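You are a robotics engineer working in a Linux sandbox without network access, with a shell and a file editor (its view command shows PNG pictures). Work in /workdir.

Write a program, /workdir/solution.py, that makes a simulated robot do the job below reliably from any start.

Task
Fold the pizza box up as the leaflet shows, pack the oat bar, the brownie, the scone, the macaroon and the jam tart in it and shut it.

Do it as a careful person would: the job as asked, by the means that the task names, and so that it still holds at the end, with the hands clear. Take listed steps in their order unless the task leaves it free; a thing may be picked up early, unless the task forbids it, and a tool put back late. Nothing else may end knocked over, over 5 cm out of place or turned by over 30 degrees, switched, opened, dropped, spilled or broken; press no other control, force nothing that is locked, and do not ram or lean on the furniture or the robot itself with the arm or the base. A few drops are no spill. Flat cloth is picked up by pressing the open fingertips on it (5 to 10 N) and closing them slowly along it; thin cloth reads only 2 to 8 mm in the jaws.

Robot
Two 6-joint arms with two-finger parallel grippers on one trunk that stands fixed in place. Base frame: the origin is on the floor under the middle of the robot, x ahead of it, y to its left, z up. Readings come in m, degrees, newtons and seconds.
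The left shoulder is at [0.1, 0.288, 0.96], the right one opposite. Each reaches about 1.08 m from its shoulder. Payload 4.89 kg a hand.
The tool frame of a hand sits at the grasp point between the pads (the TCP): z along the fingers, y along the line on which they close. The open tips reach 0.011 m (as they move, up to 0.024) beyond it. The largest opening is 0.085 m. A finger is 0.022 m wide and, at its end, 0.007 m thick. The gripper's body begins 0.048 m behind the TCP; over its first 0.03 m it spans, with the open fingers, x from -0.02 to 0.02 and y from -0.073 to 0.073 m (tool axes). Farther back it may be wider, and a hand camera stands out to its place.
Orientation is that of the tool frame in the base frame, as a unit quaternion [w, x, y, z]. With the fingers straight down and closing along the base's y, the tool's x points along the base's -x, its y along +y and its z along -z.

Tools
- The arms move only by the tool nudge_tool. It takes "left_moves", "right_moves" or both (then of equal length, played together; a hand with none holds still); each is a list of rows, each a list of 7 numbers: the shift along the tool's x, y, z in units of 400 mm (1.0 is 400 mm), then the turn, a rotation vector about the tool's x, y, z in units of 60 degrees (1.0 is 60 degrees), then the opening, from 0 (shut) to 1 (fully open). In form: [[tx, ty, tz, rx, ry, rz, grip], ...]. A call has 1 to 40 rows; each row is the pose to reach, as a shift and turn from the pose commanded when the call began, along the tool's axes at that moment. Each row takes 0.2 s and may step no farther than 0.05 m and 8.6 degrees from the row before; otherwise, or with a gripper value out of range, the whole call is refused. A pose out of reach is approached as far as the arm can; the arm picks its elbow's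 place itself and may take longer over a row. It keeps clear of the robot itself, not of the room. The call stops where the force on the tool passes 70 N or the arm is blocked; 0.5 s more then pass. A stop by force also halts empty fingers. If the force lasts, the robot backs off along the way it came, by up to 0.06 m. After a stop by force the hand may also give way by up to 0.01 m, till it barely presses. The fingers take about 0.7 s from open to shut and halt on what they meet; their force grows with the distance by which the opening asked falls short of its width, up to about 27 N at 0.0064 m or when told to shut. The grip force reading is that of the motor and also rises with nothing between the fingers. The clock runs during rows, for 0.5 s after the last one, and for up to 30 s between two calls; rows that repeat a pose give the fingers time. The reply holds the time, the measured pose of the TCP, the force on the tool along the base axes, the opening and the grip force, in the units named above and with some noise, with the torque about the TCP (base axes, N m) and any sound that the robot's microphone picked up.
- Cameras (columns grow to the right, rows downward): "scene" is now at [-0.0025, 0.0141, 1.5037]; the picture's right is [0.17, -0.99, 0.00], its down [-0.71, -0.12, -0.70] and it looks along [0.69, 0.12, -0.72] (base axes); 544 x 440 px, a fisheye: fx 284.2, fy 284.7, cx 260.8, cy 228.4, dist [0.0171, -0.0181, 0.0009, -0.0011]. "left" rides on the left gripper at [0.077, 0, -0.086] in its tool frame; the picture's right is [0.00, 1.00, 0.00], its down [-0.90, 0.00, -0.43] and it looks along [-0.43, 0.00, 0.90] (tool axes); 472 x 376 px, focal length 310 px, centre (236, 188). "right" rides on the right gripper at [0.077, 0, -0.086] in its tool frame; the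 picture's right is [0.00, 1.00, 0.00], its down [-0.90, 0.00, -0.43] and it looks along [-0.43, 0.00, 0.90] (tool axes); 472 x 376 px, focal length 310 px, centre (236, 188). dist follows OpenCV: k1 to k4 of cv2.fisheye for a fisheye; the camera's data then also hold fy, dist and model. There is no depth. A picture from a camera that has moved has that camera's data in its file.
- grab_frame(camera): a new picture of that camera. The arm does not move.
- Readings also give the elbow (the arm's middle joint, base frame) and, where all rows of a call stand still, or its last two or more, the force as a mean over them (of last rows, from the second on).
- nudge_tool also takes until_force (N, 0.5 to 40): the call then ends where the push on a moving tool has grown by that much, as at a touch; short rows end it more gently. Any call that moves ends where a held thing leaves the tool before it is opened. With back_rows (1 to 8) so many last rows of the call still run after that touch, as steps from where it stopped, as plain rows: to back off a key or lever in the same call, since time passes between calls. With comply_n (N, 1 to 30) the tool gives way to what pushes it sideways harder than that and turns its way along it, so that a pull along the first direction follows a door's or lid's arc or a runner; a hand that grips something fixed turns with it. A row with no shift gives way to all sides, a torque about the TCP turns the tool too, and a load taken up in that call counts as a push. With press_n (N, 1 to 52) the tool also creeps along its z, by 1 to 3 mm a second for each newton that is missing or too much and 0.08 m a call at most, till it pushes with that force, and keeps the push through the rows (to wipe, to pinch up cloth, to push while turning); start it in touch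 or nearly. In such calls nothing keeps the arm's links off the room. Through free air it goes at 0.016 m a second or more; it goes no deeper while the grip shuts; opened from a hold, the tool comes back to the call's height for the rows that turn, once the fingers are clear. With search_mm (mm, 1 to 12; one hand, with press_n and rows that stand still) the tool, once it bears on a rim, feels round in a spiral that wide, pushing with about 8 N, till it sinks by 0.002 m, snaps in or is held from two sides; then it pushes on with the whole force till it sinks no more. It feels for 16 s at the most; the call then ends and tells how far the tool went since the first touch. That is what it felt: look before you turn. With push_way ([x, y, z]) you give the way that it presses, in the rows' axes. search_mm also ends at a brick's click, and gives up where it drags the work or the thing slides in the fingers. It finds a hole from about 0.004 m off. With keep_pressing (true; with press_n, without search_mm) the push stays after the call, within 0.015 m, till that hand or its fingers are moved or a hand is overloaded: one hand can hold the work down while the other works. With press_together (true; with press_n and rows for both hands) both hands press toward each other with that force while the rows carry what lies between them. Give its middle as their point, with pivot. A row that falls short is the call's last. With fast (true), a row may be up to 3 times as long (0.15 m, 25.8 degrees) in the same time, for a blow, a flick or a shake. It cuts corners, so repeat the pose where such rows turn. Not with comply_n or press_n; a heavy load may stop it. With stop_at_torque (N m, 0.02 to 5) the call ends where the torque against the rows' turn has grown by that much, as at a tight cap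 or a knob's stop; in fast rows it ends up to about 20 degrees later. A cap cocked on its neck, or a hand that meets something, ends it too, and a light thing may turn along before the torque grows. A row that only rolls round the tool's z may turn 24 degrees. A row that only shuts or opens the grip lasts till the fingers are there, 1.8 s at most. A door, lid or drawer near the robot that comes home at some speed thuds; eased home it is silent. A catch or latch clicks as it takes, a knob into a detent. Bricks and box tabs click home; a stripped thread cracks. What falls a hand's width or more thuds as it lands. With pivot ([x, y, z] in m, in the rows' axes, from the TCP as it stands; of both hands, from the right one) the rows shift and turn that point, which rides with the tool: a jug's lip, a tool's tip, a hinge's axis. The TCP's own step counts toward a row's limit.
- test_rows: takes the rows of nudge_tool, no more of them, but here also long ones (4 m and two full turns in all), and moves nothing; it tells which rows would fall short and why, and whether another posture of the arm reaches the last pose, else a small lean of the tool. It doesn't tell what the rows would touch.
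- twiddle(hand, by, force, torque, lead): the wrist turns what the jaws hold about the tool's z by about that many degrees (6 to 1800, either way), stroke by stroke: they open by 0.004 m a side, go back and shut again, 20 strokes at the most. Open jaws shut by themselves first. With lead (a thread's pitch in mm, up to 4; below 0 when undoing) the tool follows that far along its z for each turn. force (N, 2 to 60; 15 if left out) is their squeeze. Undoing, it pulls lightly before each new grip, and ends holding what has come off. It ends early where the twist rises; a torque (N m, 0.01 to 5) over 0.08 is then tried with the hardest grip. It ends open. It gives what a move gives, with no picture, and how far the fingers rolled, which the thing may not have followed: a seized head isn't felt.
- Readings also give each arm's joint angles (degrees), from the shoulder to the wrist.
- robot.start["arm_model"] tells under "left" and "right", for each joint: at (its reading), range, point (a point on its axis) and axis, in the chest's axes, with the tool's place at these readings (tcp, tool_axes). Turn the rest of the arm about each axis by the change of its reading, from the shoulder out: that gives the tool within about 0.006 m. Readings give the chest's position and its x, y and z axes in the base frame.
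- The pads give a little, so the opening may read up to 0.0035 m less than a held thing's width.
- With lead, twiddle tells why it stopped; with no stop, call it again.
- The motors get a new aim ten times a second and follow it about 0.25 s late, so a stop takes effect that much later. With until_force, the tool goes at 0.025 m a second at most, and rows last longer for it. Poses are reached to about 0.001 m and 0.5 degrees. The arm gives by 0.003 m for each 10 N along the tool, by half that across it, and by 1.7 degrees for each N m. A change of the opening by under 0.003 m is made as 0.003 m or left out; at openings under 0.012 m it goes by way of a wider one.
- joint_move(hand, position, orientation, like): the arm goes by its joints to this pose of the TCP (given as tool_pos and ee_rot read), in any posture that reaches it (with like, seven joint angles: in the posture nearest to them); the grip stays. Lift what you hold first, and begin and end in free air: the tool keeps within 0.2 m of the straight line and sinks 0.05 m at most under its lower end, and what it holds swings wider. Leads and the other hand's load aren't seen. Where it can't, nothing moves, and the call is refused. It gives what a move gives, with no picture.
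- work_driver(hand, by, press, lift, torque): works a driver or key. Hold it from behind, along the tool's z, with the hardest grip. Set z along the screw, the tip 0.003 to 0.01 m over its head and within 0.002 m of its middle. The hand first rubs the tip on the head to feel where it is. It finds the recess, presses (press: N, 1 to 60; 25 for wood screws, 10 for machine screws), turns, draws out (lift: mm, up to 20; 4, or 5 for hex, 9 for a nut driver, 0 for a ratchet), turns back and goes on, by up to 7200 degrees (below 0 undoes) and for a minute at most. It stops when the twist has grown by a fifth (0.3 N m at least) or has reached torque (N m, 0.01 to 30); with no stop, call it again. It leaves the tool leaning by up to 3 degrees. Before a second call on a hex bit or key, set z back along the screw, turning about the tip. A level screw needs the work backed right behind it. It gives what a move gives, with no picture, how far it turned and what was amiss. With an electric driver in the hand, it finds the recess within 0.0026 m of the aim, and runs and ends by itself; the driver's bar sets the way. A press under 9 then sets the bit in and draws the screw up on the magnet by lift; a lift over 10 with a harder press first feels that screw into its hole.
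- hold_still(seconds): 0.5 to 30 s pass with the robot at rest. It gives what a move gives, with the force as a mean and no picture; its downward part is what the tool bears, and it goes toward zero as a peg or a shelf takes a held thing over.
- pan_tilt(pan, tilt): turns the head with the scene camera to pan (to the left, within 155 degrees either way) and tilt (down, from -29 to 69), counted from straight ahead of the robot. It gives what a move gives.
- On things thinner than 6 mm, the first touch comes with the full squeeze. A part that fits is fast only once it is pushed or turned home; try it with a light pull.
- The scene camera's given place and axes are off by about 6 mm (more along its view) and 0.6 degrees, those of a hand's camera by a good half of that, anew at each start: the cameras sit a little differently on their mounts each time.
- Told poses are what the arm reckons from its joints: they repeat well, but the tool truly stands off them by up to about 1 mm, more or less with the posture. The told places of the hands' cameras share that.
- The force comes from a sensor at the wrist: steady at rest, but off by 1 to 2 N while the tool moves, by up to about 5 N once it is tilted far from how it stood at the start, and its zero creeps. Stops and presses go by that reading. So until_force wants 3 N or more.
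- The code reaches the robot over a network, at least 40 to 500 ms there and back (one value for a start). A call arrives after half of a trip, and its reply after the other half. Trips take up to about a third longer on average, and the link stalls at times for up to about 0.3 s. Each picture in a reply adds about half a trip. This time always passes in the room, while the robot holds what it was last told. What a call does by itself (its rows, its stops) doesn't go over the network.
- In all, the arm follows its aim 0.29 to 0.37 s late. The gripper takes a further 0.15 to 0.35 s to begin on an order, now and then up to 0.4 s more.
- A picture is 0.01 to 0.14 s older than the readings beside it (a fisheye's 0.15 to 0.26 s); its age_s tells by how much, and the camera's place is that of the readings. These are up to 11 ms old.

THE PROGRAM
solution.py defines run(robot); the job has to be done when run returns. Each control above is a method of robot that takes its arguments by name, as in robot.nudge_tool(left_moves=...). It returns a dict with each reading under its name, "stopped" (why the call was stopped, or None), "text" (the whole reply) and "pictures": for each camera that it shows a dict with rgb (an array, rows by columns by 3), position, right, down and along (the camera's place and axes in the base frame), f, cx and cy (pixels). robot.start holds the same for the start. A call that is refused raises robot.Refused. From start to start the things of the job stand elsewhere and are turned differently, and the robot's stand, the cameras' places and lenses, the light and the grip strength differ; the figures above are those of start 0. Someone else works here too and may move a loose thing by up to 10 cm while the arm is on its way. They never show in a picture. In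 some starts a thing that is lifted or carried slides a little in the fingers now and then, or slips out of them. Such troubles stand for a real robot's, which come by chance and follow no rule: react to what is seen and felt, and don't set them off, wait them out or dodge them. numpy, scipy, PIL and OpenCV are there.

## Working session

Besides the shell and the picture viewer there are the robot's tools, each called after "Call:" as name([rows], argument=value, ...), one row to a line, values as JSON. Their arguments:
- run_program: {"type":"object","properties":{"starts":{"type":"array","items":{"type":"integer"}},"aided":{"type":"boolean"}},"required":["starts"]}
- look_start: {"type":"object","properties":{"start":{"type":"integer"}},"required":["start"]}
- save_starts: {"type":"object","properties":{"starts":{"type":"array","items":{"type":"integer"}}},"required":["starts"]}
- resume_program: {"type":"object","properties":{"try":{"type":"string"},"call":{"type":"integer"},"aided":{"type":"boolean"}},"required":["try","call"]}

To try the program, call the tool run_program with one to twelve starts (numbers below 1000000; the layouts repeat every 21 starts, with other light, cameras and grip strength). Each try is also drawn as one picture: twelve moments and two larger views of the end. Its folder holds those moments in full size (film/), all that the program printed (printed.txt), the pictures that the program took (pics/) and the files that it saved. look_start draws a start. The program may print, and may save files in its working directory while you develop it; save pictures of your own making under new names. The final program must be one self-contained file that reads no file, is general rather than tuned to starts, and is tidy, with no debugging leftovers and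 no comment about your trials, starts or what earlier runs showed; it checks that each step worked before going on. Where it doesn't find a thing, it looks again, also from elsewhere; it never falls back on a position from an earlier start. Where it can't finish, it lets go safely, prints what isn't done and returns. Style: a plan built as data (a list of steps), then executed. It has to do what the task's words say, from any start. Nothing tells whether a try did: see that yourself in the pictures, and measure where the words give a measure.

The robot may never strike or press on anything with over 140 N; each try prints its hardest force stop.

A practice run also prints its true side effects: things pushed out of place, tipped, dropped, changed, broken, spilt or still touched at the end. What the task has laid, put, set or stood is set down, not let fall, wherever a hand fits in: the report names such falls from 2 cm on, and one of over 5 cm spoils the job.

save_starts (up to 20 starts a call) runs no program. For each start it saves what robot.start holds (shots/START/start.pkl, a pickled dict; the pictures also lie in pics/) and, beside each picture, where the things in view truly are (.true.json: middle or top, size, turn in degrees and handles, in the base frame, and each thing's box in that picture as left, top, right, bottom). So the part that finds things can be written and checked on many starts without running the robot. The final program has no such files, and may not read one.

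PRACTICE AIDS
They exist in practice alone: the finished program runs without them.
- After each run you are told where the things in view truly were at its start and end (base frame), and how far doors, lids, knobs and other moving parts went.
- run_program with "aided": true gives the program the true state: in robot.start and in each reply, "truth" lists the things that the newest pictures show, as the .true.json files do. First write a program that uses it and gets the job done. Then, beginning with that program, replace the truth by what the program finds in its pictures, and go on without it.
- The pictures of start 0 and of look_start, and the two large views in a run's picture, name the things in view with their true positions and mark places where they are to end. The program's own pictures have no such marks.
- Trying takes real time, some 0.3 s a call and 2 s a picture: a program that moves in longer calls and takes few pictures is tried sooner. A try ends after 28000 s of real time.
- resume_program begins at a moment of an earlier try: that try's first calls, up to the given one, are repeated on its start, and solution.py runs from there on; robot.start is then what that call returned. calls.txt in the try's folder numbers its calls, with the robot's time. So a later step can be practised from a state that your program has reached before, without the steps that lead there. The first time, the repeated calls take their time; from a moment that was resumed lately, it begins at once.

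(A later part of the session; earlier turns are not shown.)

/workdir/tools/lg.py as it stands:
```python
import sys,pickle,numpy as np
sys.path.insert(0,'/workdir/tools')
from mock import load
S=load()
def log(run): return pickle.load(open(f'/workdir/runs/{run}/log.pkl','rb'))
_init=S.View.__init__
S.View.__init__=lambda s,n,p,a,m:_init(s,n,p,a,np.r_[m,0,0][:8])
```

```bash
cd /workdir && cat src/b_sight.py; ls runs | tail -30; ls tools; cat tools/resume.py tools/t1.py src/res.py
```

```text
# ---------------------------------------------------------------- pictures

class View:
    """A picture, its camera, and the balls of the arms that may hide things from it."""

    def __init__(self, name, picture, arms, mount):
        self.name, self.lens, self.arms = name, picture, arms
        self.shape = np.array(picture["rgb"].shape[:2])
        self.white = None
        self.mount(mount)

    def rgb(self):
        return cv2.GaussianBlur(np.asarray(self.lens["rgb"], np.float32), (0, 0), 0.6)

    def palest(self):
        rgb = self.rgb[::4, ::4].reshape(-1, 3)
        return np.median(rgb[rgb[:, 2] >= np.percentile(rgb[:, 2], 90)], 0)

    def shades(self):
        return np.dstack([tint(self.rgb) / 0.09, np.log(self.rgb[..., 1] + 8) / 0.4])

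    def looks(self):
        """Hue and the log of colourfulness, which glare leaves alone, the log of brightness, and the grain."""
        r, g, b = cv2.split((cv2.GaussianBlur(self.rgb, (0, 0), 0.8) + 4) / (np.float32(self.white) + 4))
        blue = np.log(self.rgb[..., 2] + 4)
        grain = cv2.GaussianBlur(np.minimum(np.abs(blue - cv2.GaussianBlur(blue, (0, 0), 2.5)), 0.08), (0, 0), 2)
        return np.dstack([np.degrees(np.arctan2(g - b, r - g)), np.log(np.hypot(g - b, r - g) + 1e-4), np.log(g), grain])

    def mount(self, error):
        """Correct the camera's told place by a shift and a turn in its own axes, and by its arm's level offset."""
        told = np.stack([self.lens[key] for key in ("right", "down", "along")], 1)
        self.place = self.lens["position"] + told @ error[:3] + (*error[6:], 0)
        self.R = told @ cv2.Rodrigues(np.array(error[3:6]))[0]

    def pixels(self, points):
        seen, lens = (points - self.place) @ self.R, self.lens
        if lens.get("model") == "fisheye":
            aside = np.hypot(seen[..., 0], seen[..., 1]) + 1e-9
            angle = np.arctan2(aside, seen[..., 2])
            scale = angle * np.polyval([*lens["dist"][::-1], 1], angle ** 2) / aside
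        else:
            scale = 1 / np.maximum(seen[..., 2], 1e-3)
        return seen[..., :2] * scale[..., None] * [lens["f"], lens.get("fy", lens["f"])] + [lens["cx"], lens["cy"]]

    def at(self, pixels, layers=None):
        flat = pixels.reshape(len(pixels), -1, 2).astype(np.float32)
        layers = self.rgb if layers is None else layers
        return cv2.remap(layers, flat, None, cv2.INTER_LINEAR).reshape(pixels.shape[:-1] + layers.shape[2:])

    def sees(self, points):
        pixels = self.pixels(points)
        inside = ((pixels > 3) & (pixels < self.shape[::-1] - 4)).all(-1)
        return inside & in_sight(self.place, self.R[:, 2], points, self.arms)


def in_sight(eye, along, points, arms):
    """Whether points lie ahead of an eye with no ball of the arms in between."""
    rays = (points - eye).astype(np.float32)
    length = np.linalg.norm(rays, axis=-1)
    rays /= length[..., None]
    free = rays @ along > 0.55
    for *centre, radius in arms:
        to = centre - eye
        if to @ to > (radius + 0.02) ** 2:
            ahead = rays @ to
            free &= (ahead < math.sqrt(to @ to - (radius * 1.1) ** 2)) | (ahead > length)
    return free


def grid(centre, x, half, pitch):
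    """Points of a level raster: rows run along x, columns to its left."""
    rows, columns = (np.arange(-round(h / pitch), round(h / pitch) + 1) * pitch for h in half)
    return centre + rows[:, None, None] * x + columns[None, :, None] * cross(Z, x)


def tint(rgb):
    """How much more red than green and green than blue a colour has, whatever its brightness."""
    return -np.diff(np.log(rgb + 8), axis=-1)


def stencil(polygons, shape):
    mask = np.zeros(shape, np.uint8)
    for polygon in polygons:
        cv2.fillConvexPoly(mask, cv2.convexHull(np.round(np.clip(polygon, -3e3, 3e3) * 16).astype(np.int32)), 1, shift=4)
    return mask


def grown(mask, cells):
    size = 2 * abs(cells) + 1
    change = cv2.dilate if cells > 0 else cv2.erode
    return change(mask.astype(np.uint8), cv2.getStructuringElement(cv2.MORPH_ELLIPSE, (size, size))) > 0


def shadows(carton, eye):
    """Each panel as it covers the table when seen from the eye."""
    return [eye + (c - eye) * ((carton.centre[2] - eye[2]) / (c[:, 2:] - eye[2])) for c in map(carton.corners, PANELS)]


def covered(carton, eye, points):
    """The cells of a raster that the carton covers."""
    steps = np.stack([points[0, 1] - points[0, 0], points[1, 0] - points[0, 0]], 1)
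    return stencil([(c - points[0, 0]) @ steps / (steps[:, 0] @ steps[:, 0]) for c in shadows(carton, eye)], points.shape[:2])


# ---------------------------------------------------------------- finding the carton

def search_carton(view, guess, reach, turns):
    """The place within reach of a guess where the carton's outline covers card and has none around it, with a score."""
    pitch = 0.005
    points = grid(guess.centre, X, (reach + 0.43, reach + 0.43), pitch)
    rgb, seen = view.at(view.pixels(points)), view.sees(points)
    brightness = np.percentile(rgb[seen][:, 1], 85) if seen.any() else 1.0
    card = (np.clip((rgb[..., 1] - rgb[..., 2]) / brightness, 0, 0.3) - 0.13) * seen
    patch, best = grid(guess.centre, X, (0.43, 0.43), pitch), (-1.0, guess)
    for yaw in guess.yaw + turns:
        inside = covered(guess.placed(guess.centre, yaw), view.place, patch) > 0
        ring = grown(inside, 6) & ~inside
        weights = inside / inside.sum() - ring / ring.sum()
        scores = cv2.matchTemplate(card.astype(np.float32), weights.astype(np.float32), cv2.TM_CCORR)
        row, column = np.unravel_index(scores.argmax(), scores.shape)
        if scores[row, column] > best[0]:
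            best = (scores[row, column], guess.placed(points[row + len(patch) // 2, column + len(patch) // 2], yaw))
    return best


def outline_marks():
    """Points along the panels' edges, except at the tabs: panel, place (along, away) and the edge's direction."""
    marks = []
    for k, panel in enumerate(PANELS.values()):
        corners = np.array(panel.outline)
        for a, b in zip(corners, np.roll(corners, -1, 0)):
            length = np.linalg.norm(b - a)
            count = int(length / 0.006)
            marks += [(k, *(a + (b - a) * t / count), *(b - a) / length) for t in range(1, count)]
    return np.array([mark for mark in marks if mark[0] != list(PANELS).index("inner wall") or not 0.032 < abs(mark[1]) < 0.07])


MARKS = outline_marks()


def mark_places(carton, marks):
    """Each mark's place, the direction of its edge and the normal of its panel."""
    point, along, away, face = np.array([carton.plate(name) for name in PANELS])[marks[:, 0].astype(int)].transpose(1, 0, 2)
    return point + marks[:, 1:2] * along + marks[:, 2:3] * away, marks[:, 3:4] * along + marks[:, 4:5] * away, face


def contour(carton, view):
    """The marks on the carton's contour in a view, which face of the card shows there, and the contour's normals."""
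    faces = [[carton.corners(name) + s * CARD / 2 * carton.plate(name)[3] for s in (-1, 1)] for name in PANELS]
    mask = stencil([2 * view.pixels(np.vstack(both)) for both in faces], 2 * view.shape)
    points, edge, face = mark_places(carton, MARKS)
    pixels = view.pixels(points)
    normals = (view.pixels(points + 0.001 * edge) - pixels) @ [[0, 1], [-1, 0]]
    normals /= np.linalg.norm(normals, axis=1)[:, None] + 1e-9
    thickness = view.pixels(points + CARD / 2 * face) - pixels
    found = []
    for normal in (normals, -normals):
        side = np.sign((thickness * normal).sum(1))
        probes = (pixels + side[:, None] * thickness)[:, None] + normal[:, None] * np.array([-4, 1.2, 3, 6])[:, None]
        filled = cv2.remap(mask, 2 * probes.astype(np.float32), None, cv2.INTER_NEAREST)
        found.append(np.c_[MARKS, side, normal][(filled == [1, 0, 0, 0]).all(1) & view.sees(points)])
    return np.vstack(found)


def contour_pixels(carton, view, marks):
    points, _, face = mark_places(carton, marks)
    return view.pixels(points + marks[:, 5:6] * face * CARD / 2)


def card_edges(view, pixels, normals, reach):
    """How far along each normal the card gives way to the table; nan where it doesn't."""
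    steps = np.arange(-reach - 2.5, reach + 3, 0.5)
    rgb = view.at(pixels[:, None] + steps[:, None] * normals[:, None])
    brown = rgb[..., 0] - rgb[..., 2]
    hue = tint(rgb).sum(-1)
    inner, outer = np.s_[:, :-10], np.s_[:, 10:]
    likely = (hue[inner] - hue[outer] > 0.25) & (rgb[..., 2][outer] > 1.15 * rgb[..., 2][inner])
    fall = (brown[:, 3:-7] - brown[:, 7:-3]) / (np.maximum(brown[inner], 0) + 10)
    best = (fall * likely * (1 - 0.3 * np.abs(steps[5:-5]) / reach)).argmax(1)
    rows = np.arange(len(pixels))
    window = brown[rows[:, None], best[:, None] + np.arange(11)]
    share = np.clip((window - window[:, -1:]) / np.maximum(window[:, :1] - window[:, -1:], 1), 0, 1)
    return np.where(likely[rows, best] & (fall[rows, best] > 0.15), steps[best] + 0.5 * share.sum(1) - 0.25, np.nan)


def fit_carton(carton, views, play, mounts=None, height_play=1e-6):
    """Fit the carton's contour to the views. play tells how far panels may be off, in degrees. If mounts are
    given, they are fitted too. Returns the carton and, for each view, the marks it should show and which it does."""
    names, cameras = list(play), sorted({view.name for view in views}) if mounts else []
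    spread = [0.02, 0.02, height_play, 3.0, *play.values()]
    for camera in cameras:
        spread += [0.006] * 3 + [0.008] * 3 + [1e-6] * 2 if camera == "scene" else [0.003] * 3 + [0.005] * 3 + [0.0012] * 2
    spread = np.array(spread)

    def model(state):
        values = state * spread
        for view in views if mounts else ():
            mounts[view.name] = values[4 + len(names):].reshape(-1, 8)[cameras.index(view.name)]
            view.mount(mounts[view.name])
        bent = {name: carton.angles[name] + change for name, change in zip(names, values[4:])}
        return Carton(carton.centre + values[:3], carton.yaw + values[3], {**carton.angles, **bent})

    state = np.zeros(len(spread))
    for reach in (28, 16, 10, 6, 4, 3):
        now, matches = model(state), []
        for view in views:
            marks = contour(now, view)
            if len(marks):
                pixels = contour_pixels(now, view, marks)
                offsets = card_edges(view, pixels, marks[:, 6:], min(reach, 6) if view.name == "scene" else reach)
                matches.append((view, marks, (pixels * marks[:, 6:]).sum(1) + offsets))
        if not matches:
            return carton, []

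        def misses(state):
            now = model(state)
            return np.concatenate([(contour_pixels(now, view, marks) * marks[:, 6:]).sum(1) - target
                                   for view, marks, target in matches])

        miss = misses(state)
        slopes = np.stack([(misses(state + 0.01 * e) - miss) / 0.01 for e in np.eye(len(state))], 1)
        found, change = np.isfinite(miss), np.zeros(len(state))
        for scale in np.geomspace(reach, reach / 5, 6):
            weights = 0.5 / (1 + ((miss[found] + slopes[found] @ change) / scale) ** 2) ** 2
            weighted = slopes[found].T * weights
            change = -np.linalg.solve(weighted @ slopes[found] + np.eye(len(state)), weighted @ miss[found] + state)
        state = state + change
    good = np.split(np.abs(np.nan_to_num(misses(state), nan=9)) < 1.5, np.cumsum([len(m[1]) for m in matches]))
    return model(state), [(view, marks, hits) for (view, marks, _), hits in zip(matches, good)]


# ---------------------------------------------------------------- finding the table and the board

class Table(NamedTuple):
    """The table top: its front edge's right end, the level direction away from that edge, its length and depth."""
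    corner: np.ndarray
    inward: np.ndarray
    length: float
    depth: float

    @property
    def R(self):
        return np.stack([self.inward, cross(Z, self.inward), Z], 1)

    def local(self, points):
        return (points - self.corner) @ self.R

    def block(self, low, high):
        low, high = np.array(low), np.array(high)
        return Block(self.corner + self.R @ (low + high) / 2, self.R, (high - low) / 2)


def bare_table(view, carton, points):
    """The cells of a raster that look like the table around the carton."""
    rgb, seen = view.at(view.pixels(points)), view.sees(points)
    card = covered(carton, view.place, points)
    around = rgb[grown(card, 10) & ~grown(card, 3) & seen]
    around = around[around[:, 2] >= np.median(around[:, 2])]
    colour = np.median(around, 0)
    off = np.abs(tint(cv2.blur(rgb, (3, 3))) - tint(colour))
    return grown(grown(seen & (off < [0.065, 0.11]).all(-1) & (rgb[..., 1] > 0.62 * colour[1]), -1), 1), card, seen


def find_table(view, carton):
    pitch = 0.004
    points = grid(carton.centre, carton.x, (0.6, 0.9), pitch)
    bare, card, seen = bare_table(view, carton, points)
    rim = points[1:][bare[1:] & ~bare[:-1] & (grown(seen, -3) & ~grown(card, 3))[1:]] - carton.centre
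    best = (0, None)
    for yaw in np.arange(-45, 45, 0.5):
        depth = rim @ swing(carton.x, carton.y, yaw)[0]
        counts = np.convolve(np.histogram(depth, np.arange(-0.4, 0.0, pitch))[0], np.ones(3), "same")
        if counts.max() > best[0]:
            best = (counts.max(), rim[np.abs(depth + 0.4 - (counts.argmax() + 0.5) * pitch) < 0.01])
    if best[0] < 0.15 / pitch:
        raise Failed("the table's edge was not found")
    middle = best[1].mean(0)
    inward = unit(cross(np.linalg.svd(best[1] - middle, full_matrices=False)[2][0], Z))
    inward *= -np.sign(inward @ middle)
    front = Table(carton.centre + middle - inward * pitch / 2, inward, 0.0, 0.0)
    strip = grid(front.corner, inward, (0.016, 0.9), pitch)
    cells = np.rint((strip - points[0, 0]) @ np.stack([carton.x, carton.y], 1) / pitch).astype(int)
    cells = tuple(np.clip(cells[..., k], 0, bare.shape[k] - 1) for k in (0, 1))
    edge = (bare[cells][-1] & ~bare[cells][0]) | card[cells].any(0)
    edge = np.flatnonzero(np.convolve(edge, np.ones(7), "same") == 7)
    hidden = np.r_[~grown(seen, -3)[cells].all(0)[:edge.min() - 4][::-1][:40], False].argmin()
    right, left = (np.array([edge.min() - 3 - hidden, edge.max() + 3]) - strip.shape[1] // 2) * pitch
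    depth, along, _ = front.local(points[bare]).T
    far = np.percentile(depth[(along > left - 0.2) & (along < left)], 99.5)
    return Table(front.corner + right * front.R[:, 1], inward, left - right, far)


def find_leaflet(view, carton, table):
    """The block behind the blank in which the leaflet stands, wide enough for all that hides the wall there."""
    along = np.arange(0.05, table.length - 0.05, 0.005)
    behind = table.corner + np.array([[(table.depth + d, a, 0) for a in along] for d in np.arange(0.02, 0.1, 0.01)]) @ table.R.T
    pink = tint(view.at(view.pixels(behind))) @ [1, -1]
    other = np.median(pink, 0) < np.median(pink[:, -30:]) - 0.06
    other = along[np.convolve(other | ~view.sees(behind).all(0), np.ones(9), "same") > 7]
    foot = max(table.depth - 0.13, *(table.local(carton.corners(name))[:, 0].max() for name in PANELS))
    return table.block((foot, other.min(initial=table.length / 2) - 0.02, 0), (table.depth, other.max(initial=0.1) + 0.02, 0.32))


def find_board(view, carton, table):
    """The block that the serving board and the pastries on it take up."""
    pitch = 0.004
    points = grid(table.corner + table.R @ (table.depth / 2, table.length / 2, 0) + 0.008 * Z, table.inward,
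                  (table.depth / 2 - 0.005, table.length / 2 - 0.005), pitch)
    rgb = view.at(view.pixels(points))
    bare, card, seen = bare_table(view, carton, points)
    colour = np.median(rgb[bare], 0)
    wood = seen & ~grown(card, 2) & (rgb[..., 2] < 0.55 * colour[2]) & (tint(rgb)[..., 0] > tint(colour)[0] + 0.15)
    count, labels, stats, _ = cv2.connectedComponentsWithStats(grown(grown(grown(wood, 2), -5), 3).astype(np.uint8))
    if count < 2 or stats[1:, 4].max() * pitch ** 2 < 0.02:
        raise Failed("the serving board was not found")
    centre, size, yaw = cv2.minAreaRect(points[labels == 1 + stats[1:, 4].argmax()][:, :2].astype(np.float32))
    return Block(np.array([*centre, table.corner[2] + 0.018]), turn(Z, yaw), np.array([*size, 0.036]) / 2 + pitch / 2)
039_start10
040_start10
041_start14
042_start10
042_start20
043_start31
044_start20
045_start20
046_start20
047_start2
047_start3
047_start4
047_start5
047_start6
048_start5
049_start5
050_start14
050_start5
051_start105
051_start106
051_start108
051_start110
051_start111
051_start112
051_start113
051_start114
051_start116
051_start119
051_start121
051_start125
all.sh
base.py
c1.py
cam.py
d1.py
dent.py
e1.py
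f1.py
kin.py
lg.py
lib.py
m1.py
m2.py
mock.py
mont.py
ortho1.py
p1.py
p2.py
p3.py
pdata.py
resume.py
s1.py
show.py
sub.py
sum.py
t1.py
v1.py
"""resume.py RUN 'step prefix' ['last step prefix'] [extra.py]: builds solution.py that goes on from that step."""
import sys,os,pickle,base64,subprocess
sys.path.insert(0,'/workdir/tools'); os.chdir('/workdir'); subprocess.run('./build.sh')
from lg import *
run,pre=sys.argv[1:3]; last=sys.argv[3] if len(sys.argv)>3 else ''
name=lambda p:[s.says for s in S.PLAN if s.says.startswith(p)][0]
f=f'runs/{run}/snaps.pkl'
if os.path.exists(f):
    d=[v for k,v in pickle.load(open(f,'rb')).items() if k.startswith(pre)][0]
else:
    L=log(run); k=[i for i,e in enumerate(L) if e['step'].startswith(pre)][0]; e=L[k]
    calls=[l.split() for l in open(f'runs/{run}/calls.txt')]; grabs=[int(c[0]) for c in calls if c[-1]=='grab_frame']
    d=dict(carton=e['carton'],table=e['table'],fixtures=e['fixtures'],pastries=e['pastries'],mounts={x['camera']:x['mount'] for x in L},call=grabs[k-1]-1 if k>8 else 26,
           lens={x['camera']:{a:b for a,b in x['picture'].items() if a!='rgb'} for x in L})
d['step']=name(os.environ.get('AS',pre))
open('src/res.py','w').write(f"import pickle,base64\nRESUME=pickle.loads(base64.b64decode({base64.b64encode(pickle.dumps(d))!r}))\nONLY={last and name(last)!r}\n"+(open(sys.argv[4]).read() if len(sys.argv)>4 else ''))
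subprocess.run(['./build.sh','res.py']); print('try',run,'call',d['call'])
import sys; sys.path.insert(0,'/workdir/tools')
from lg import *
for run in sys.argv[1:]:
    L=log(run); print('--',run); cur={}
    for k,e in enumerate(L):
        now={S.SHORT[n]:e['truth'][t]['now'] for n,t in S.NAMES.items() if t in e['truth']}
        cur.update(now)
        if e['step'].startswith('shut') and 'lid' in now and 'watch' in e: print(k,e['t'],' '.join(f"{a}{'' if a in now else '?'}={cur.get(a)}" for a in('bw','lid','nwg','fwg','flap','ns','fs','nbe','fbe','wt')))
import pickle,base64
RESUME=pickle.loads(base64.b64decode(b'gASVvxEAAAAAAAB9lCiMBm1vdW50c5R9lCiMBGxlZnSUjBZudW1weS5fY29yZS5tdWx0aWFycmF5lIwMX3JlY29uc3RydWN0lJOUjAVudW1weZSMB25kYXJyYXmUk5RLAIWUQwFilIeUUpQoSwFLBoWUaAeMBWR0eXBllJOUjAJmOJSJiIeUUpQoSwOMATyUTk5OSv////9K/////0sAdJRiiUMwwCA44nQJXL87Igitf8Rgv0O3gqcd3HQ/jURy3NozSL/sDgO7E/EMv1GZmD2KMW8/lHSUYowFcmlnaHSUaAZoCUsAhZRoC4eUUpQoSwFLBoWUaBOJQzAzOxRkC5RSv8lfjUaQHFi/KwADyPl5Z79h15AfOWhUP6w8oBSqRG4/d0OyUgfqfr+UdJRijAVzY2VuZZRoBmgJSwCFlGgLh5RSlChLAUsGhZRoE4lDMK3GY6CmnDI/2nx6clIBZj969YmKc/NfP0Nbafvj1HC/xw9FkJzrUD8ytG/Vfhhwv5R0lGJ1jAVmcmVzaJSJjAZob2xkZXKUTowFZG91YnSURwAAAAAAAAAAjAZjaGFuY2WUjBRudW1weS5yYW5kb20uX3BpY2tsZZSMEF9fZ2VuZXJhdG9yX2N0b3KUk5RoKowUX19iaXRfZ2VuZXJhdG9yX2N0b3KUk5SME251bXB5LnJhbmRvbS5fcGNnNjSUjAVQQ0c2NJSTlIWUUpR9lCiMDWJpdF9nZW5lcmF0b3KUjAVQQ0c2NJSMBXN0YXRllH2UKGg3ihAxqydBOrnpCLP04cnuc/ZnjANpbmOUihCpc3hEvDOBWIIa9zrb2o1BdYwKaGFzX3VpbnQzMpRLAYwIdWludGVnZXKUSjfBL2N1jBpudW1weS5yYW5kb20uYml0X2dlbmVyYXRvcpSMG19fcHl4X3VucGlja2xlX1NlZWRTZXF1ZW5jZZSTlGg8jAxTZWVkU2VxdWVuY2WUk5RKIqLqA06HlFKUKEsASwBoBmgJSwCFlGgLh5RSlChLAUsEhZRoEIwCdTSUiYiHlFKUKEsDaBROTk5K/////0r/////SwB0lGKJQxAH60D+Njo2T50Ask6neprIlHSUYksEKXSUYoaUYoWUUpSMBmNhcnRvbpRoBmgJSwCFlGgLh5RSlChLAUsDhZRoE4lDGNlYCCA/suU/8ZmTaCig0r8fBIjlTa/nP5R0lGJoBIwGc2NhbGFylJOUaBCMAmY4lImIh5RSlChLA2gUTk5OSv////9K/////0sAdJRiQwh6UJM1jD5GwJSGlFKUfZQojARiYXNllEcAAAAAAAAAAIwKZnJvbnQgd2FsbJRHQFaAAAAAAACMCHdhbGwgdG9wlEdAVoAAAAAAAIwKaW5uZXIgd2FsbJRHQFaAAAAAAACMCWJhY2sgd2FsbJRoWWhcQwgm27WZ579CQJSGlFKUjANsaWSURwAAAAAAAAAAjARmbGFwlGhZaFxDCMntvc26CFdAlIaUUpSMCW5lYXIgc2lkZZRHQFaAAAAAAACMCW5lYXIgd2luZ5RoWWhcQwgnVlRxbphVQJSGlFKUjA5uZWFyIGZyb250IGVhcpRHQFaAAAAAAACMDW5lYXIgYmFjayBlYXKUR0BWkUeuFHrhjAhmYXIgc2lkZZRHQFaAAAAAAACMCGZhciB3aW5nlGhZaFxDCCzssqtkI1VAlIaUUpSMDWZhciBmcm9udCBlYXKUR0BWgAAAAAAAjAxmYXIgYmFjayBlYXKUR0BWkUeuFHrhdYeUj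AV0YWJsZZQoaAZoCUsAhZRoC4eUUpQoSwFLA4WUaBOJQxiAm6bpE+6sP95K3llYZei/W3O+5U2v5z+UdJRiaAZoCUsAhZRoC4eUUpQoSwFLA4WUaBOJQxgRq6fAD8LmPx5gLFX7fua/AAAAAAAAAACUdJRiaFloXEMI4E+Nl24S8z+UhpRSlGhZaFxDCCPtJFzfdd4/lIaUUpR0lIwIZml4dHVyZXOUfZQojAV0cnVua5QoaAZoCUsAhZRoC4eUUpQoSwFLA4WUaBOJQxikcD0K16PAvwAAAAAAAAAAMzMzMzMz0z+UdJRiaAZoCUsAhZRoC4eUUpQoSwFLA0sDhpRoE4lDSAAAAAAAAPA/AAAAAAAAAAAAAAAAAAAAAAAAAAAAAAAAAAAAAAAA8D8AAAAAAAAAAAAAAAAAAAAAAAAAAAAAAAAAAAAAAADwP5R0lGJoBmgJSwCFlGgLh5RSlChLAUsDhZRoE4lDGDMzMzMzM9M/mpmZmZmZ4T8AAAAAAADgP5R0lGJHAAAAAAAAAAB0lIwJbGVmdCB3YWxslChoBmgJSwCFlGgLh5RSlChLAUsDhZRoE4lDGGYpVj6TlOw/bC4wcdAi3D9bc77lTa/vP5R0lGJoBmgJSwCFlGgLh5RSlChLAUsDSwOGlGgTiUNIEaunwA/C5j8eYCxV+37mPwAAAAAAAAAAHmAsVft+5r8Rq6fAD8LmPwAAAAAAAAAAAAAAAAAAAAAAAAAAAAAAgAAAAAAAAPA/lHSUYmgGaAlLAIWUaAuHlFKUKEsBSwOFlGgTiUMYAAAAAAAA9D+sHFpkO9/PP2ZmZmZmZu4/lHSUYkcAAAAAAAAAAHSUjApyaWdodCB3YWxslChoBmgJSwCFlGgLh5RSlChLAUsDhZRoE4lDGIZZVf4RCdW/TQVUr0l86b9bc77lTa/vP5R0lGJoBmgJSwCFlGgLh5RSlChLAUsDSwOGlGgTiUNIEaunwA/C5j8eYCxV+37mPwAAAAAAAAAAHmAsVft+5r8Rq6fAD8LmPwAAAAAAAAAAAAAAAAAAAAAAAAAAAAAAgAAAAAAAAPA/lHSUYmgGaAlLAIWUaAuHlFKUKEsBSwOFlGgTiUMYAAAAAAAA9D8+CtejcD3KP2ZmZmZmZu4/lHSUYkcAAAAAAAAAAHSUjApyaWdodCBwb3N0lChoBmgJSwCFlGgLh5RSlChLAUsDhZRoE4lDGMgLr/kN+ss/DNhxPLBi9L9bc77lTa/vP5R0lGJoBmgJSwCFlGgLh5RSlChLAUsDSwOGlGgTiUNIEaunwA/C5j8eYCxV+37mPwAAAAAAAAAAHmAsVft+5r8Rq6fAD8LmPwAAAAAAAAAAAAAAAAAAAAAAAAAAAAAAgAAAAAAAAPA/lHSUYmgGaAlLAIWUaAuHlFKUKEsBSwOFlGgTiUMYzczMzMzM4D8AAAAAAADQP2ZmZmZmZu4/lHSUYkcAAAAAAAAAAHSUaGYoaAZoCUsAhZRoC4eUUpQoSwFLA4WUaBOJQxhi8fgnWgHwPxUQdBX7buu/W3O+5U2v7z+UdJRiaAZoCUsAhZRoC4eUUpQoSwFLA0sDhpRoE4lDSBGrp8APwuY/HmAsVft+5j8AAAAAAAAAAB5gLFX7fua/EaunwA/C5j8AAAAAAAAAAAAAAAAAAAAAAAAAAAAAAIAAAAAAAADwP5R0lGJoBmgJSwCFlGgLh5RSlChLAUsDhZRoE4lDGG6J7VEQxdA/8KfGSzeJ8T9mZmZmZmbuP5R0lGJHAAAAAAAAAAB0lIwHbGVhZmxldJQoaAZoCUsAhZRoC4eUUpQoSwFLA4WUaBOJQxiG2ofdBA/lP9xQ/8h/oOe/evipNwbO7D+UdJRiaAZoCUsAhZRoC4eUUpQoSwFLA0sDhpRoE4lDSBGrp8APwuY/HmAsVft+5j8AAAAAAAAAAB5gLFX7fua/EaunwA/C5j8AAAAAAAAAAAAAAAAAAAAAAAAAAAAAAIAAAAAAAADwP5R0lGJoBmgJSwCFlGgLh5RSlChLAUsDhZRoE4lDGKRwPQrXo7A/ROF6FK5H2T97FK5H4XrEP5R0lGJHAAAAAAAAAAB0lIwFYm9hcmSUKGgGaAlLAIWUaAuHlFKUKEsBSwOFlGgTiUMYAAAAoH+N7T8AAAAgYm3Fv1XyKKLCQug/lHSUYmgGaAlLAIWUaAuHlFKUKEsBSwNLA4aUaBOJQ0i0y6ZE8svcP06O8qznk+y/AAAAAAAAAABOjvKs55PsP7TLpkTyy9w/AAAAAAAAAAAAAAAAAAAAAAAAAAAAAAAAAAAAAAAA8D+UdJRiaAZoCUsAhZRoC4eUUpQoSwFLA4WUaBOJQxhQjZeuzAO1P6jGSzf8csE/ehSuR+F6lD+UdJRiRwAAAAAAA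AAAdJR1jAhwYXN0cmllc5R9lCiMB29hdCBiYXKUaAZoCUsAhZRoC4eUUpQoSwFLA4WUaBOJQximm8QgsHLkP8l2vp8aL9W/LbKd76fG5z+UdJRiR0BhAAAAAAAAhpSMB2Jyb3duaWWUaAZoCUsAhZRoC4eUUpQoSwFLA4WUaBOJQxhEi2zn+6nlP4ts5/up8dK/LbKd76fG5z+UdJRiR0Bg4AAAAAAAhpSMBXNjb25llGgGaAlLAIWUaAuHlFKUKEsBSwOFlGgTiUMYJQaBlUOL5D+oxks3iUHQvy2yne+nxuc/lHSUYkdAUwAAAAAAAIaUjAhtYWNhcm9vbpRoBmgJSwCFlGgLh5RSlChLAUsDhZRoE4lDGDVeukkMAuc/y6FFtvP91L8tsp3vp8bnP5R0lGJHwEaAAAAAAACGlIwIamFtIHRhcnSUaAZoCUsAhZRoC4eUUpQoSwFLA4WUaBOJQxjhehSuR+HmP6rx0k1iENC/LbKd76fG5z+UdJRiR0AsAAAAAAAAhpR1jANhaW2UfZQoaANoBmgJSwCFlGgLh5RSlChLAUsDhZRoE4lDGLsO8CRuCdU//B8qjcddwz96Bqy/c6TwP5R0lGJoBmgJSwCFlGgLh5RSlChLAUsDSwOGlGgTiUNIuCUq3lZv4D8awRzOBXXrPybMGE16/3Y8G8EczgV16z+4JSreVm/gvwyB9nL0oGa8bG5LVj5XRzzkKta/5eZ3vAAAAAAAAPC/lHSUYkc/4AAAAAAAAIeUaBhoBmgJSwCFlGgLh5RSlChLAUsDhZRoE4lDGBy1WcAkZuY/QDZbYCaJ0L/T5eDtVXTuP5R0lGJoBmgJSwCFlGgLh5RSlChLAUsDSwOGlGgTiUNIGWvJ6l0fzz+5W7UyT73uP+WNM/bOOcE/HeRD7EJ67T9GhYDppGrRv9CEsCuZzdE/qz38hhly0z8MeZhMkNesPwBVRBMOb+6/lHSUYkc/8AAAAAAAAIeUdYwEY2FsbJRN+QGMBGxlbnOUfZQoaAN9lCiMCHBvc2l0aW9ulGgGaAlLAIWUaAuHlFKUKEsBSwOFlGgTiUMYhslUwaik3j8Wak3zjlO0P9/gC5OpgvI/lHSUYowFcmlnaHSUaAZoCUsAhZRoC4eUUpQoSwFLA4WUaBOJQxiSy39Iv31NvwAAAAAAAPA/kst/SL99Tb+UdJRijARkb3dulGgGaAlLAIWUaAuHlFKUKEsBSwOFlGgTiUMYw9MrZRni7D9hMlUwKqlTPx4Wak3zjts/lHSUYowFYWxvbmeUaAZoCUsAhZRoC4eUUpQoSwFLA4WUaBOJQxgeFmpN847bPy1DHOviNjq/w9MrZRni7L+UdJRijAFmlEdAc1mZmZmZmowCY3iUR0BtgAAAAAAAjAJjeZRHQGeAAAAAAACMBWFnZV9zlEc/pHrhR64Ue3VoGH2UKIwIcG9zaXRpb26UaAZoCUsAhZRoC4eUUpQoSwFLA4WUaBOJQxgtQxzr4jbiP6hXyjLEsd6/LNSa5h2n8T+UdJRijAVyaWdodJRoBmgJSwCFlGgLh5RSlChLAUsDhZRoE4lDGBWMSuoENGG/AAAAAAAA8D+Sy39Iv31Nv5R0lGKMBGRvd26UaAZoCUsAhZRoC4eUUpQoSwFLA4WUaBOJQxgqqRPQRNjsP0hQ/Bhz12I/+1xtxf6y2z+UdJRijAVhbG9uZ5RoBmgJSwCFlGgLh5RSlChLAUsDhZRoE4lDGPtcbcX+sts/AAAAAAAAAAAqqRPQRNjsv5R0lGJqhQEAAEdAc1mZmZmZmowCY3iUR0BtgAAAAAAAjAJjeZRHQGeAAAAAAACMBWFnZV9zlEc/o3S8an7523V1jARzdGVwlIwMc2h1dCB0aGUgbGlklHUu'))
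ONLY=''
ATTEMPTS=1
def calib(cell):
    rig=cell.rig; ch=np.random.default_rng(1); out=[]
    for rep in range(4):
        hand=HANDS[rep%2]; o=OTHER[hand]
        cell.park(hand)
        while True:
            p=np.array([ch.uniform(0.45,0.65),ch.uniform(-0.25,0.05),ch.uniform(0.95,1.05)]); z=leaning(swing(X,Y,ch.uniform(0,360))[0],ch.uniform(0,35))
            g=rolled_pose(o,p,z,ch.uniform(-90,90),0.0)
            if g and cell.rank([Option(o,(),0,[g])],cell.carton.blocks()): break
        cell.travel(o,g); body=cell.body(o); a=rig.aim[hand]; n=0
        for tries in range(400):
            q=p+ch.uniform(-1,1,3)*[0.3,0.3,0.12]; z=leaning(swing(X,Y,ch.uniform(0,360))[0],ch.uniform(0,55)); goal=rolled_pose(hand,q,z,ch.uniform(-90,90),0.0)
            way=goal and cell.blend(hand,a,goal,[])
            if not way or len(way)>38 or ball_gap(balls(hand,goal),body)>-0.01: continue
            rows=[[*(a.R.T@(w.p-a.p)/0.4).tolist(),*(Rotation.from_matrix(a.R.T@w.R).as_rotvec(degrees=True)/60).tolist(),0.0] for w in way]
            t=rig.robot.test_rows(**{hand+'_moves':rows})['text']
            import re; m=re.search(r'row (\d+): the arm would meet the other arm; short by ([\d.]+) m',t)
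            if m:
                k=int(m[1])-1; short=float(m[2]); prev=way[k-1] if k else a; f=max(0,1-short/max(np.linalg.norm(way[k].p-prev.p),1e-6))
                A=balls(hand,prev)*(1-f)+balls(hand,way[k])*f
                D=np.linalg.norm(A[:,None,:3]-body[None,:,:3],axis=2)-A[:,3:]-body[:,3]; i,j=np.unravel_index(D.argmin(),D.shape)
                out.append((round(D.min()*1000),int(i),int(j))); n+=1
            if n>=14: break
    print(sorted(out))
PLAN[-1]=Step('calib',calib)
```

```bash
cd /workdir && grep -n '!!' runs/051_start*/trace.txt | cut -c1-200; echo; awk '/== pack the oat/,/== pack the brownie/' runs/051_start110/trace.txt | cut -c1-260 | head -120
```

```text
runs/051_start105/trace.txt:678:!! pack the jam tart: the fingers came down on the jam tart
runs/051_start105/trace.txt:769:!! shut the lid: the lid did not stay shut
runs/051_start105/trace.txt:805:!! shut the lid: the lid did not stay shut
runs/051_start105/trace.txt:844:!! The box is folded, packed and shut.
runs/051_start106/trace.txt:408:!! fold the flap up: the edge of the flap was not felt
runs/051_start106/trace.txt:436:!! fold the flap up: the edge of the flap was not felt
runs/051_start106/trace.txt:844:!! shut the lid: the lid did not stay shut
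runs/051_start106/trace.txt:883:!! The box is folded, packed and shut.
runs/051_start108/trace.txt:740:!! shut the lid: the hands cannot both get at the lid
runs/051_start108/trace.txt:754:!! shut the lid: the hands cannot both get at the lid
runs/051_start108/trace.txt:768:!! shut the lid: the hands cannot both get at the lid
runs/051_start108/trace.txt:783:!! shut the lid: the hands cannot both get at the lid
runs/051_start108/trace.txt:797:!! shut the lid: the hands cannot both get at the lid
runs/051_start108/trace.txt:798:!! Not done: shut the lid; take the hands away
runs/051_start110/trace.txt:507:!! pack the oat bar: the oat bar is not between the fingers
runs/051_start110/trace.txt:544:!! pack the oat bar: the oat bar is not between the fingers
runs/051_start110/trace.txt:581:!! pack the oat bar: the oat bar is not between the fingers
runs/051_start110/trace.txt:618:!! pack the oat bar: the oat bar is not between the fingers
runs/051_start110/trace.txt:655:!! pack the oat bar: the oat bar is not between the fingers
runs/051_start110/trace.txt:657:!! Not done: pack the oat bar; pack the brownie; pack the scone; pack the macaroon; pack the jam tart; see that all five are in the box; shut the lid; take the hands aw
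runs/051_start111/trace.txt:64:!! fold the near side up: the left hand was stopped: stopped in row 3 (right hand): the force on the tool passed its limit at 70 N (the readings are from after the stop)
runs/051_start111/trace.txt:791:!! shut the lid: the lid did not stay shut
runs/051_start111/trace.txt:827:!! shut the lid: the lid did not stay shut
runs/051_start111/trace.txt:867:!! The box is folded, packed and shut.
runs/051_start112/trace.txt:277:!! roll the front wall over its ears and lock it: the right hand was stopped: stopped in row 8 (right hand): the force on the tool passed its limit at 70 N (the reading
runs/051_start112/trace.txt:325:!! roll the front wall over its ears and lock it: the inner wall did not roll over
runs/051_start112/trace.txt:355:!! roll the front wall over its ears and lock it: the inner wall did not roll over
runs/051_start112/trace.txt:385:!! roll the front wall over its ears and lock it: the inner wall did not roll over
runs/051_start112/trace.txt:415:!! roll the front wall over its ears and lock it: the inner wall did not roll over
runs/051_start112/trace.txt:419:!! Not done: roll the front wall over its ears and lock it; bring the lid within reach of both hands; fold the back wall up; lay the lid on the table; fold the near win
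runs/051_start113/trace.txt:752:!! shut the lid: the lid did not stay shut
runs/051_start113/trace.txt:790:!! shut the lid: the lid did not stay shut
runs/051_start113/trace.txt:826:!! shut the lid: the lid did not stay shut
runs/051_start113/trace.txt:865:!! The box is folded, packed and shut.
runs/051_start114/trace.txt:54:!! fold the near side up: the left hand was stopped: stopped in row 3 (right hand): the force on the tool passed its limit at 70 N (the readings are from after the stop)
runs/051_start114/trace.txt:774:!! shut the lid: the lid did not stay shut
runs/051_start114/trace.txt:810:!! shut the lid: the lid did not stay shut
runs/051_start114/trace.txt:826:!! shut the lid: the carton is not seen where it should be
runs/051_start114/trace.txt:841:!! shut the lid: the carton is not seen where it should be
runs/051_start114/trace.txt:855:!! shut the lid: the carton is not seen where it should be
runs/051_start114/trace.txt:856:!! Not done: shut the lid; take the hands away
runs/051_start116/trace.txt:734:!! shut the lid: the lid did not stay shut
runs/051_start116/trace.txt:771:!! shut the lid: the lid did not stay shut
runs/051_start116/trace.txt:809:!! shut the lid: the lid did not stay shut
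runs/051_start116/trace.txt:844:!! shut the lid: the lid did not stay shut
runs/051_start116/trace.txt:872:!! shut the lid: the lid catches on something
runs/051_start116/trace.txt:877:!! Not done: shut the lid; take the hands away
runs/051_start119/trace.txt:82:!! fold the near side up: the near side did not come up with the finger
runs/051_start119/trace.txt:260:!! fold the near back ear in: the hands cannot both get at it
runs/051_start119/trace.txt:274:!! fold the near back ear in: the hands cannot both get at it
runs/051_start119/trace.txt:285:!! fold the near back ear in: the hands cannot both get at it
runs/051_start119/trace.txt:296:!! fold the near back ear in: the hands cannot both get at it
runs/051_start119/trace.txt:307:!! fold the near back ear in: the hands cannot both get at it
runs/051_start119/trace.txt:308:!! Not done: fold the near back ear in; fold the far back ear in; stand the front wall up; roll the front wall over its ears and lock it; bring the lid within reach of 
runs/051_start121/trace.txt:776:!! shut the lid: there is no free way for the right hand
runs/051_start121/trace.txt:811:!! shut the lid: the lid did not stay shut
runs/051_start121/trace.txt:827:!! shut the lid: the carton is not seen where it should be
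runs/051_start121/trace.txt:848:!! shut the lid: the right hand was stopped: stopped in row 14 (right hand): the force on the tool passed its limit at 71 N (the readings are from after the stop); the 
runs/051_start121/trace.txt:865:!! shut the lid: the carton is not seen where it should be
runs/051_start121/trace.txt:866:!! Not done: shut the lid; take the hands away
runs/051_start125/trace.txt:766:!! shut the lid: the lid did not stay shut
runs/051_start125/trace.txt:808:!! shut the lid: the lid did not stay shut
runs/051_start125/trace.txt:823:!! shut the lid: the carton is not seen where it should be
runs/051_start125/trace.txt:871:!! The box is folded, packed and shut.

== pack the oat bar
377 951.6 pan_tilt head_view<pack
378 952.7 hold_still wait<_view<head_view<pack
379  grab_frame _view<head_view<pack
380 958.0 left join<travel<search_from<seek n22  p[0.8186, 0.453, 0.9511] F[0.0, -1.5, -0.8] w0.0851 g0.0 oF[-0.0, -0.0, 0.0]  
381 959.2 hold_still wait<_view<spot_pastries<search_from<seek
382  grab_frame _view<spot_pastries<search_from<seek<pack
     spot 43 {'jam tart': [0.0, 1.0, -1.0], 'oat bar': [1.0, 0.0, -1.0], 'scone': [0.0, 0.0, -1.0], 'macaroon': [0.0, -0.0, -1.0], 'brownie': [2.0, -0.0, -1.0]} missed []
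383 964.5 left join<travel<alone<go_to_pastry n10  p[0.7692, 0.4632, 0.8542] F[-0.7, -0.3, -0.7] w0.0542 g0.1 oF[0.0, 0.0, 0.0]  
384 965.7 hold_still wait<_view<move_pastry<pack
385  grab_frame _view<move_pastry<pack
   # pack oat bar left (0, 0, 0, -1, 0, 0) 0.95 [-0.001   0.0005  0.    ] 0.0
386 966.8 left move_pastry<pack n1  p[0.7692, 0.4632, 0.8544] F[-0.7, -0.7, -0.6] w0.0542 g0.0 oF[0.0, -0.0, 0.0]  
387 968.4 left lower<move_pastry<pack n4  p[0.7689, 0.4632, 0.8083] F[-0.7, -0.9, -0.2] w0.0542 g0.1 oF[-0.0, -0.0, 0.0]  
388 972.5 left lower<move_pastry<pack n17 {'until_force': 3.5} p[0.7688, 0.4633, 0.7747] F[-1.0, -0.8, -0.6] w0.0542 g0.0 oF[0.0, -0.0, 0.0]  
   # down [ 0.0004 -0.0003  0.0008] [-1.  -0.8 -0.6]
389 974.3 left grip<move_pastry<pack n3  p[0.7688, 0.4633, 0.7746] F[-0.9, -0.9, -0.2] w0.0392 g0.0 oF[0.0, -0.0, 0.0]  
390 975.6 left grip<move_pastry<pack n3  p[0.7688, 0.4638, 0.7744] F[-1.0, -1.0, -0.1] w0.0364 g0.0 oF[-0.0, -0.0, 0.0]  
391 977.9 left grip<move_pastry<pack n3  p[0.7687, 0.4638, 0.7746] F[-0.8, -0.8, -0.1] w0.0329 g0.0 oF[-0.0, -0.0, 0.0] stopped in row 3 (left hand): the held thing left the tool; the commanded pose is now the measured one 
392 979.3 left grip<move_pastry<pack n3  p[0.7686, 0.4639, 0.7738] F[-0.7, -0.5, 0.1] w0.0329 g0.3 oF[-0.0, -0.0, 0.0]  
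393 980.6 left move_pastry<pack n3  p[0.7686, 0.4635, 0.8282] F[-0.9, -0.6, -1.1] w0.0329 g0.0 oF[-0.0, -0.0, 0.0]  
394 981.7 hold_still wait<grip_force<still_held<move_pastry<pack
395 982.8 hold_still wait<grip_force<still_held<move_pastry<pack
396 983.8 hold_still wait<grip_force<still_held<move_pastry<pack
grip force [0.0, 0.1, 0.1]
397 985.0 hold_still wait<_view<still_held<move_pastry<pack
398  grab_frame _view<still_held<move_pastry<pack
   # held? 0.24147622
!! pack the oat bar: the oat bar is not between the fingers
399 986.1 left back_out<withdraw n1  p[0.7687, 0.4638, 0.8398] F[-0.7, -0.7, -1.3] w0.0329 g0.1 oF[-0.0, 0.0, 0.0]  
400 989.8 left park<find_again n15  p[0.4383, 0.4197, 1.2393] F[-0.7, -0.5, -1.8] w0.0329 g0.0 oF[-1.0, -0.0, 0.0]  
401 991.9 right park<find_again n6  p[0.4402, -0.4195, 1.24] F[-0.9, 0.4, 0.5] w0.0851 g0.0 oF[-1.0, -0.0, -1.0]  
402 993.0 pan_tilt head_view<find_again
403 994.1 hold_still wait<_view<head_view<find_again
404  grab_frame _view<head_view<find_again
405 999.6 left join<travel<look<find_again n21  p[0.6818, 0.1338, 0.9555] F[-1.2, 0.0, -0.6] w0.0851 g0.1 oF[-0.0, -0.0, 0.0]  
406 1000.8 hold_still wait<_view<look<find_again
407  grab_frame _view<look<find_again
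     look 47 left ok moved [0.3 1. ] err [-0.1 -0.2] 0.1 
408 1002.1 pan_tilt head_view<pack
409 1003.2 hold_still wait<_view<head_view<pack
410  grab_frame _view<head_view<pack
411 1006.0 left join<travel<search_from<seek n9  p[0.7451, 0.4164, 0.9442] F[-1.8, -0.8, -0.9] w0.0851 g0.1 oF[-0.0, -0.0, 0.0]  
412 1007.1 hold_still wait<_view<spot_pastries<search_from<seek
413  grab_frame _view<spot_pastries<search_from<seek<pack
     spot 49 {'jam tart': [1.0, 1.0, -1.0], 'oat bar': [-0.0, -2.0, -1.0], 'brownie': [1.0, 0.0, -1.0], 'macaroon': [1.0, -0.0, -1.0], 'scone': [1.0, 1.0, -1.0]} missed []
414 1014.1 left join<travel<alone<go_to_pastry n18  p[0.7666, 0.4607, 0.8543] F[-1.2, -0.5, -0.2] w0.0542 g0.1 oF[-0.0, 0.0, -0.0]  
415 1015.2 hold_still wait<_view<move_pastry<pack
416  grab_frame _view<move_pastry<pack
   # pack oat bar left (0, 0, 0, -1, 0, 0) 0.74 [-0.0005  0.002   0.    ] 2.0
417 1016.4 left move_pastry<pack n1  p[0.7664, 0.4617, 0.8544] F[-1.0, -0.8, -0.5] w0.0542 g0.0 oF[-0.0, -0.0, -0.0]  
418 1018.0 left lower<move_pastry<pack n4  p[0.7665, 0.4616, 0.8085] F[-1.2, -0.1, -0.2] w0.0542 g0.1 oF[-0.0, -0.0, 0.0]  
419 1022.1 left lower<move_pastry<pack n17 {'until_force': 3.5} p[0.7662, 0.4613, 0.7741] F[-0.3, -0.2, -0.2] w0.0542 g0.1 oF[-0.0, 0.0, 0.0]  
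   # down [-0.0004 -0.0001  0.0002] [-0.3 -0.2 -0.2]
420 1023.9 left grip<move_pastry<pack n3  p[0.7662, 0.4613, 0.7741] F[-0.6, -0.2, -0.1] w0.0392 g0.0 oF[0.0, -0.0, 0.0]  
421 1025.2 left grip<move_pastry<pack n3  p[0.7662, 0.4613, 0.7741] F[-0.3, -0.3, -0.2] w0.0364 g0.1 oF[-0.0, -0.0, 0.0]  
422 1026.6 left grip<move_pastry<pack n3  p[0.7662, 0.4613, 0.7741] F[-0.8, -0.2, -0.2] w0.0333 g0.0 oF[-0.0, -0.0, 0.0]  
423 1028.0 left move_pastry<pack n3  p[0.7663, 0.4616, 0.8279] F[-1.5, -0.5, -1.0] w0.0333 g0.0 oF[-0.0, -0.0, -0.0]  
424 1029.1 hold_still wait<grip_force<still_held<move_pastry<pack
425 1030.1 hold_still wait<grip_force<still_held<move_pastry<pack
426 1031.2 hold_still wait<grip_force<still_held<move_pastry<pack
grip force [0.0, 0.0, 0.1]
427 1032.3 hold_still wait<_view<still_held<move_pastry<pack
428  grab_frame _view<still_held<move_pastry<pack
   # held? 0.24289514
!! pack the oat bar: the oat bar is not between the fingers
429 1033.4 left back_out<withdraw n1  p[0.7662, 0.4613, 0.8391] F[-0.7, -0.9, -1.5] w0.0333 g0.1 oF[-1.0, -0.0, -0.0]  
430 1037.2 left park<find_again n15  p[0.4388, 0.4196, 1.2395] F[-0.5, 0.0, -1.5] w0.0333 g0.1 oF[0.0, -1.0, 1.0]  
431 1038.1 right park<find_again n1  p[0.4405, -0.4194, 1.2401] F[0.2, -0.6, 0.8] w0.0851 g0.0 oF[-1.0, 0.0, -1.0]  
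432 1039.2 pan_tilt head_view<find_again
433 1040.4 hold_still wait<_view<head_view<find_again
434  grab_frame _view<head_view<find_again
435 1044.2 left join<travel<look<find_again n13  p[0.6606, 0.1634, 0.947] F[0.6, -2.0, -1.0] w0.0851 g0.0 oF[-0.0, -0.0, 0.0]  
436 1045.4 hold_still wait<_view<look<find_again
437  grab_frame _view<look<find_again
     look 53 left ok moved [1.2 2. ] err [0.7 0.9] 0.1 
438 1046.7 pan_tilt head_view<pack
439 1047.8 hold_still wait<_view<head_view<pack
440  grab_frame _view<head_view<pack
441 1050.5 left join<travel<search_from<seek n9  p[0.7534, 0.461, 0.9514] F[0.5, -1.0, -1.0] w0.0851 g0.0 oF[-0.0, -0.0, 0.0]  
442 1051.7 hold_still wait<_view<spot_pastries<search_from<seek
443  grab_frame _view<spot_pastries<search_from<seek<pack
     spot 55 {'jam tart': [1.0, 1.0, -1.0], 'macaroon': [0.0, 0.0, -1.0], 'scone': [1.0, 1.0, -1.0], 'oat bar': [1.0, -0.0, -1.0]} missed ['brownie']
444 1062.2 left join<travel<alone<go_to_pastry n35  p[0.7662, 0.4606, 0.8537] F[-1.0, -0.3, -0.8] w0.0542 g0.0 oF[-0.0, -0.0, -0.0]  
445 1063.4 hold_still wait<_view<move_pastry<pack
446  grab_frame _view<move_pastry<pack
   # pack oat bar left (180, 0, 0, -1, 0, 0) 0.81 [0. 0. 0.] 0.0
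447 1064.5 left move_pastry<pack n1  p[0.7662, 0.4609, 0.8541] F[-0.9, -0.5, -0.4] w0.0542 g0.0 oF[0.0, 0.0, -0.0]  
448 1066.1 left lower<move_pastry<pack n4  p[0.7665, 0.4609, 0.8081] F[-1.2, -0.4, -0.5] w0.0542 g0.0 oF[-0.0, -0.0, 0.0]  
449 1070.2 left lower<move_pastry<pack n17 {'until_force': 3.5} p[0.7662, 0.4607, 0.7738] F[-1.0, -0.3, -0.9] w0.0542 g0.1 oF[0.0, 0.0, 0.0]  
   # down [-0.0002 -0.0001 -0.0001] [-1.  -0.3 -0.9]
450 1072.0 left grip<move_pastry<pack n3  p[0.7662, 0.4607, 0.7738] F[-0.9, -0.7, -0.4] w0.0392 g0.1 oF[0.0, -0.0, 0.0]  
451 1073.4 left grip<move_pastry<pack n3  p[0.7662, 0.4607, 0.7737] F[-1.1, -0.7, -0.2] w0.0364 g0.1 oF[0.0, -0.0, -0.0]  
452 1074.8 left grip<move_pastry<pack n3  p[0.7662, 0.4607, 0.7737] F[-0.9, -0.8, -0.7] w0.0333 g0.1 oF[0.0, -0.0, 0.0]  
453 1076.2 left move_pastry<pack n3  p[0.7662, 0.4607, 0.8278] F[-1.1, -0.7, -1.4] w0.0333 g0.1 oF[-0.0, -0.0, 0.0]  
454 1077.2 hold_still wait<grip_force<still_held<move_pastry<pack
455 1078.3 hold_still wait<grip_force<still_held<move_pastry<pack
456 1079.3 hold_still wait<grip_force<still_held<move_pastry<pack
grip force [0.1, 0.0, 0.1]
457 1080.5 hold_still wait<_view<still_held<move_pastry<pack
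458  grab_frame _view<still_held<move_pastry<pack
   # held? 0.23529191
!! pack the oat bar: the oat bar is not between the fingers
459 1081.6 left back_out<withdraw n1  p[0.7662, 0.4606, 0.8393] F[-0.4, -0.1, -1.1] w0.0333 g0.0 oF[-0.0, 0.0, 0.0]  
460 1085.3 left park<find_again n15  p[0.439, 0.4193, 1.2399] F[-1.3, -0.4, -1.7] w0.0333 g0.1 oF[0.0, 0.0, 0.0]  
461 1086.3 right park<find_again n1  p[0.4404, -0.4194, 1.2401] F[0.2, 0.8, 0.1] w0.0851 g0.0 oF[-1.0, -0.0, -1.0]  
462 1087.4 pan_tilt head_view<find_again
463 1088.5 hold_still wait<_view<head_view<find_again
464  grab_frame _view<head_view<find_again
465 1092.6 left join<travel<look<find_again n14  p[0.6822, 0.1341, 0.9562] F[-2.3, 0.1, -0.6] w0.0851 g0.0 oF[0.0, 0.0, 0.0]  
466 1093.7 hold_still wait<_view<look<find_again
467  grab_frame _view<look<find_again
     look 59 left ok moved [0.4 1.1] err [ 0.2 -0.1] 0.1 
468 1095.0 pan_tilt head_view<pack
469 1096.2 hold_still wait<_view<head_view<pack
470  grab_frame _view<head_view<pack
471 1098.9 left join<travel<search_from<seek n9  p[0.7687, 0.408, 0.9442] F[-1.0, -0.8, -0.9] w0.0851 g0.0 oF[0.0, 1.0, 0.0]  
472 1100.0 hold_still wait<_view<spot_pastries<search_from<seek
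473  grab_frame _view<spot_pastries<search_from<seek<pack
     spot 61 {'jam tart': [0.0, 1.0, -1.0], 'oat bar': [0.0, -2.0, -1.0], 'macaroon': [1.0, -0.0, -1.0], 'scone': [1.0, 1.0, -1.0], 'brownie': [2.0, -0.0, -1.0]} missed []
```

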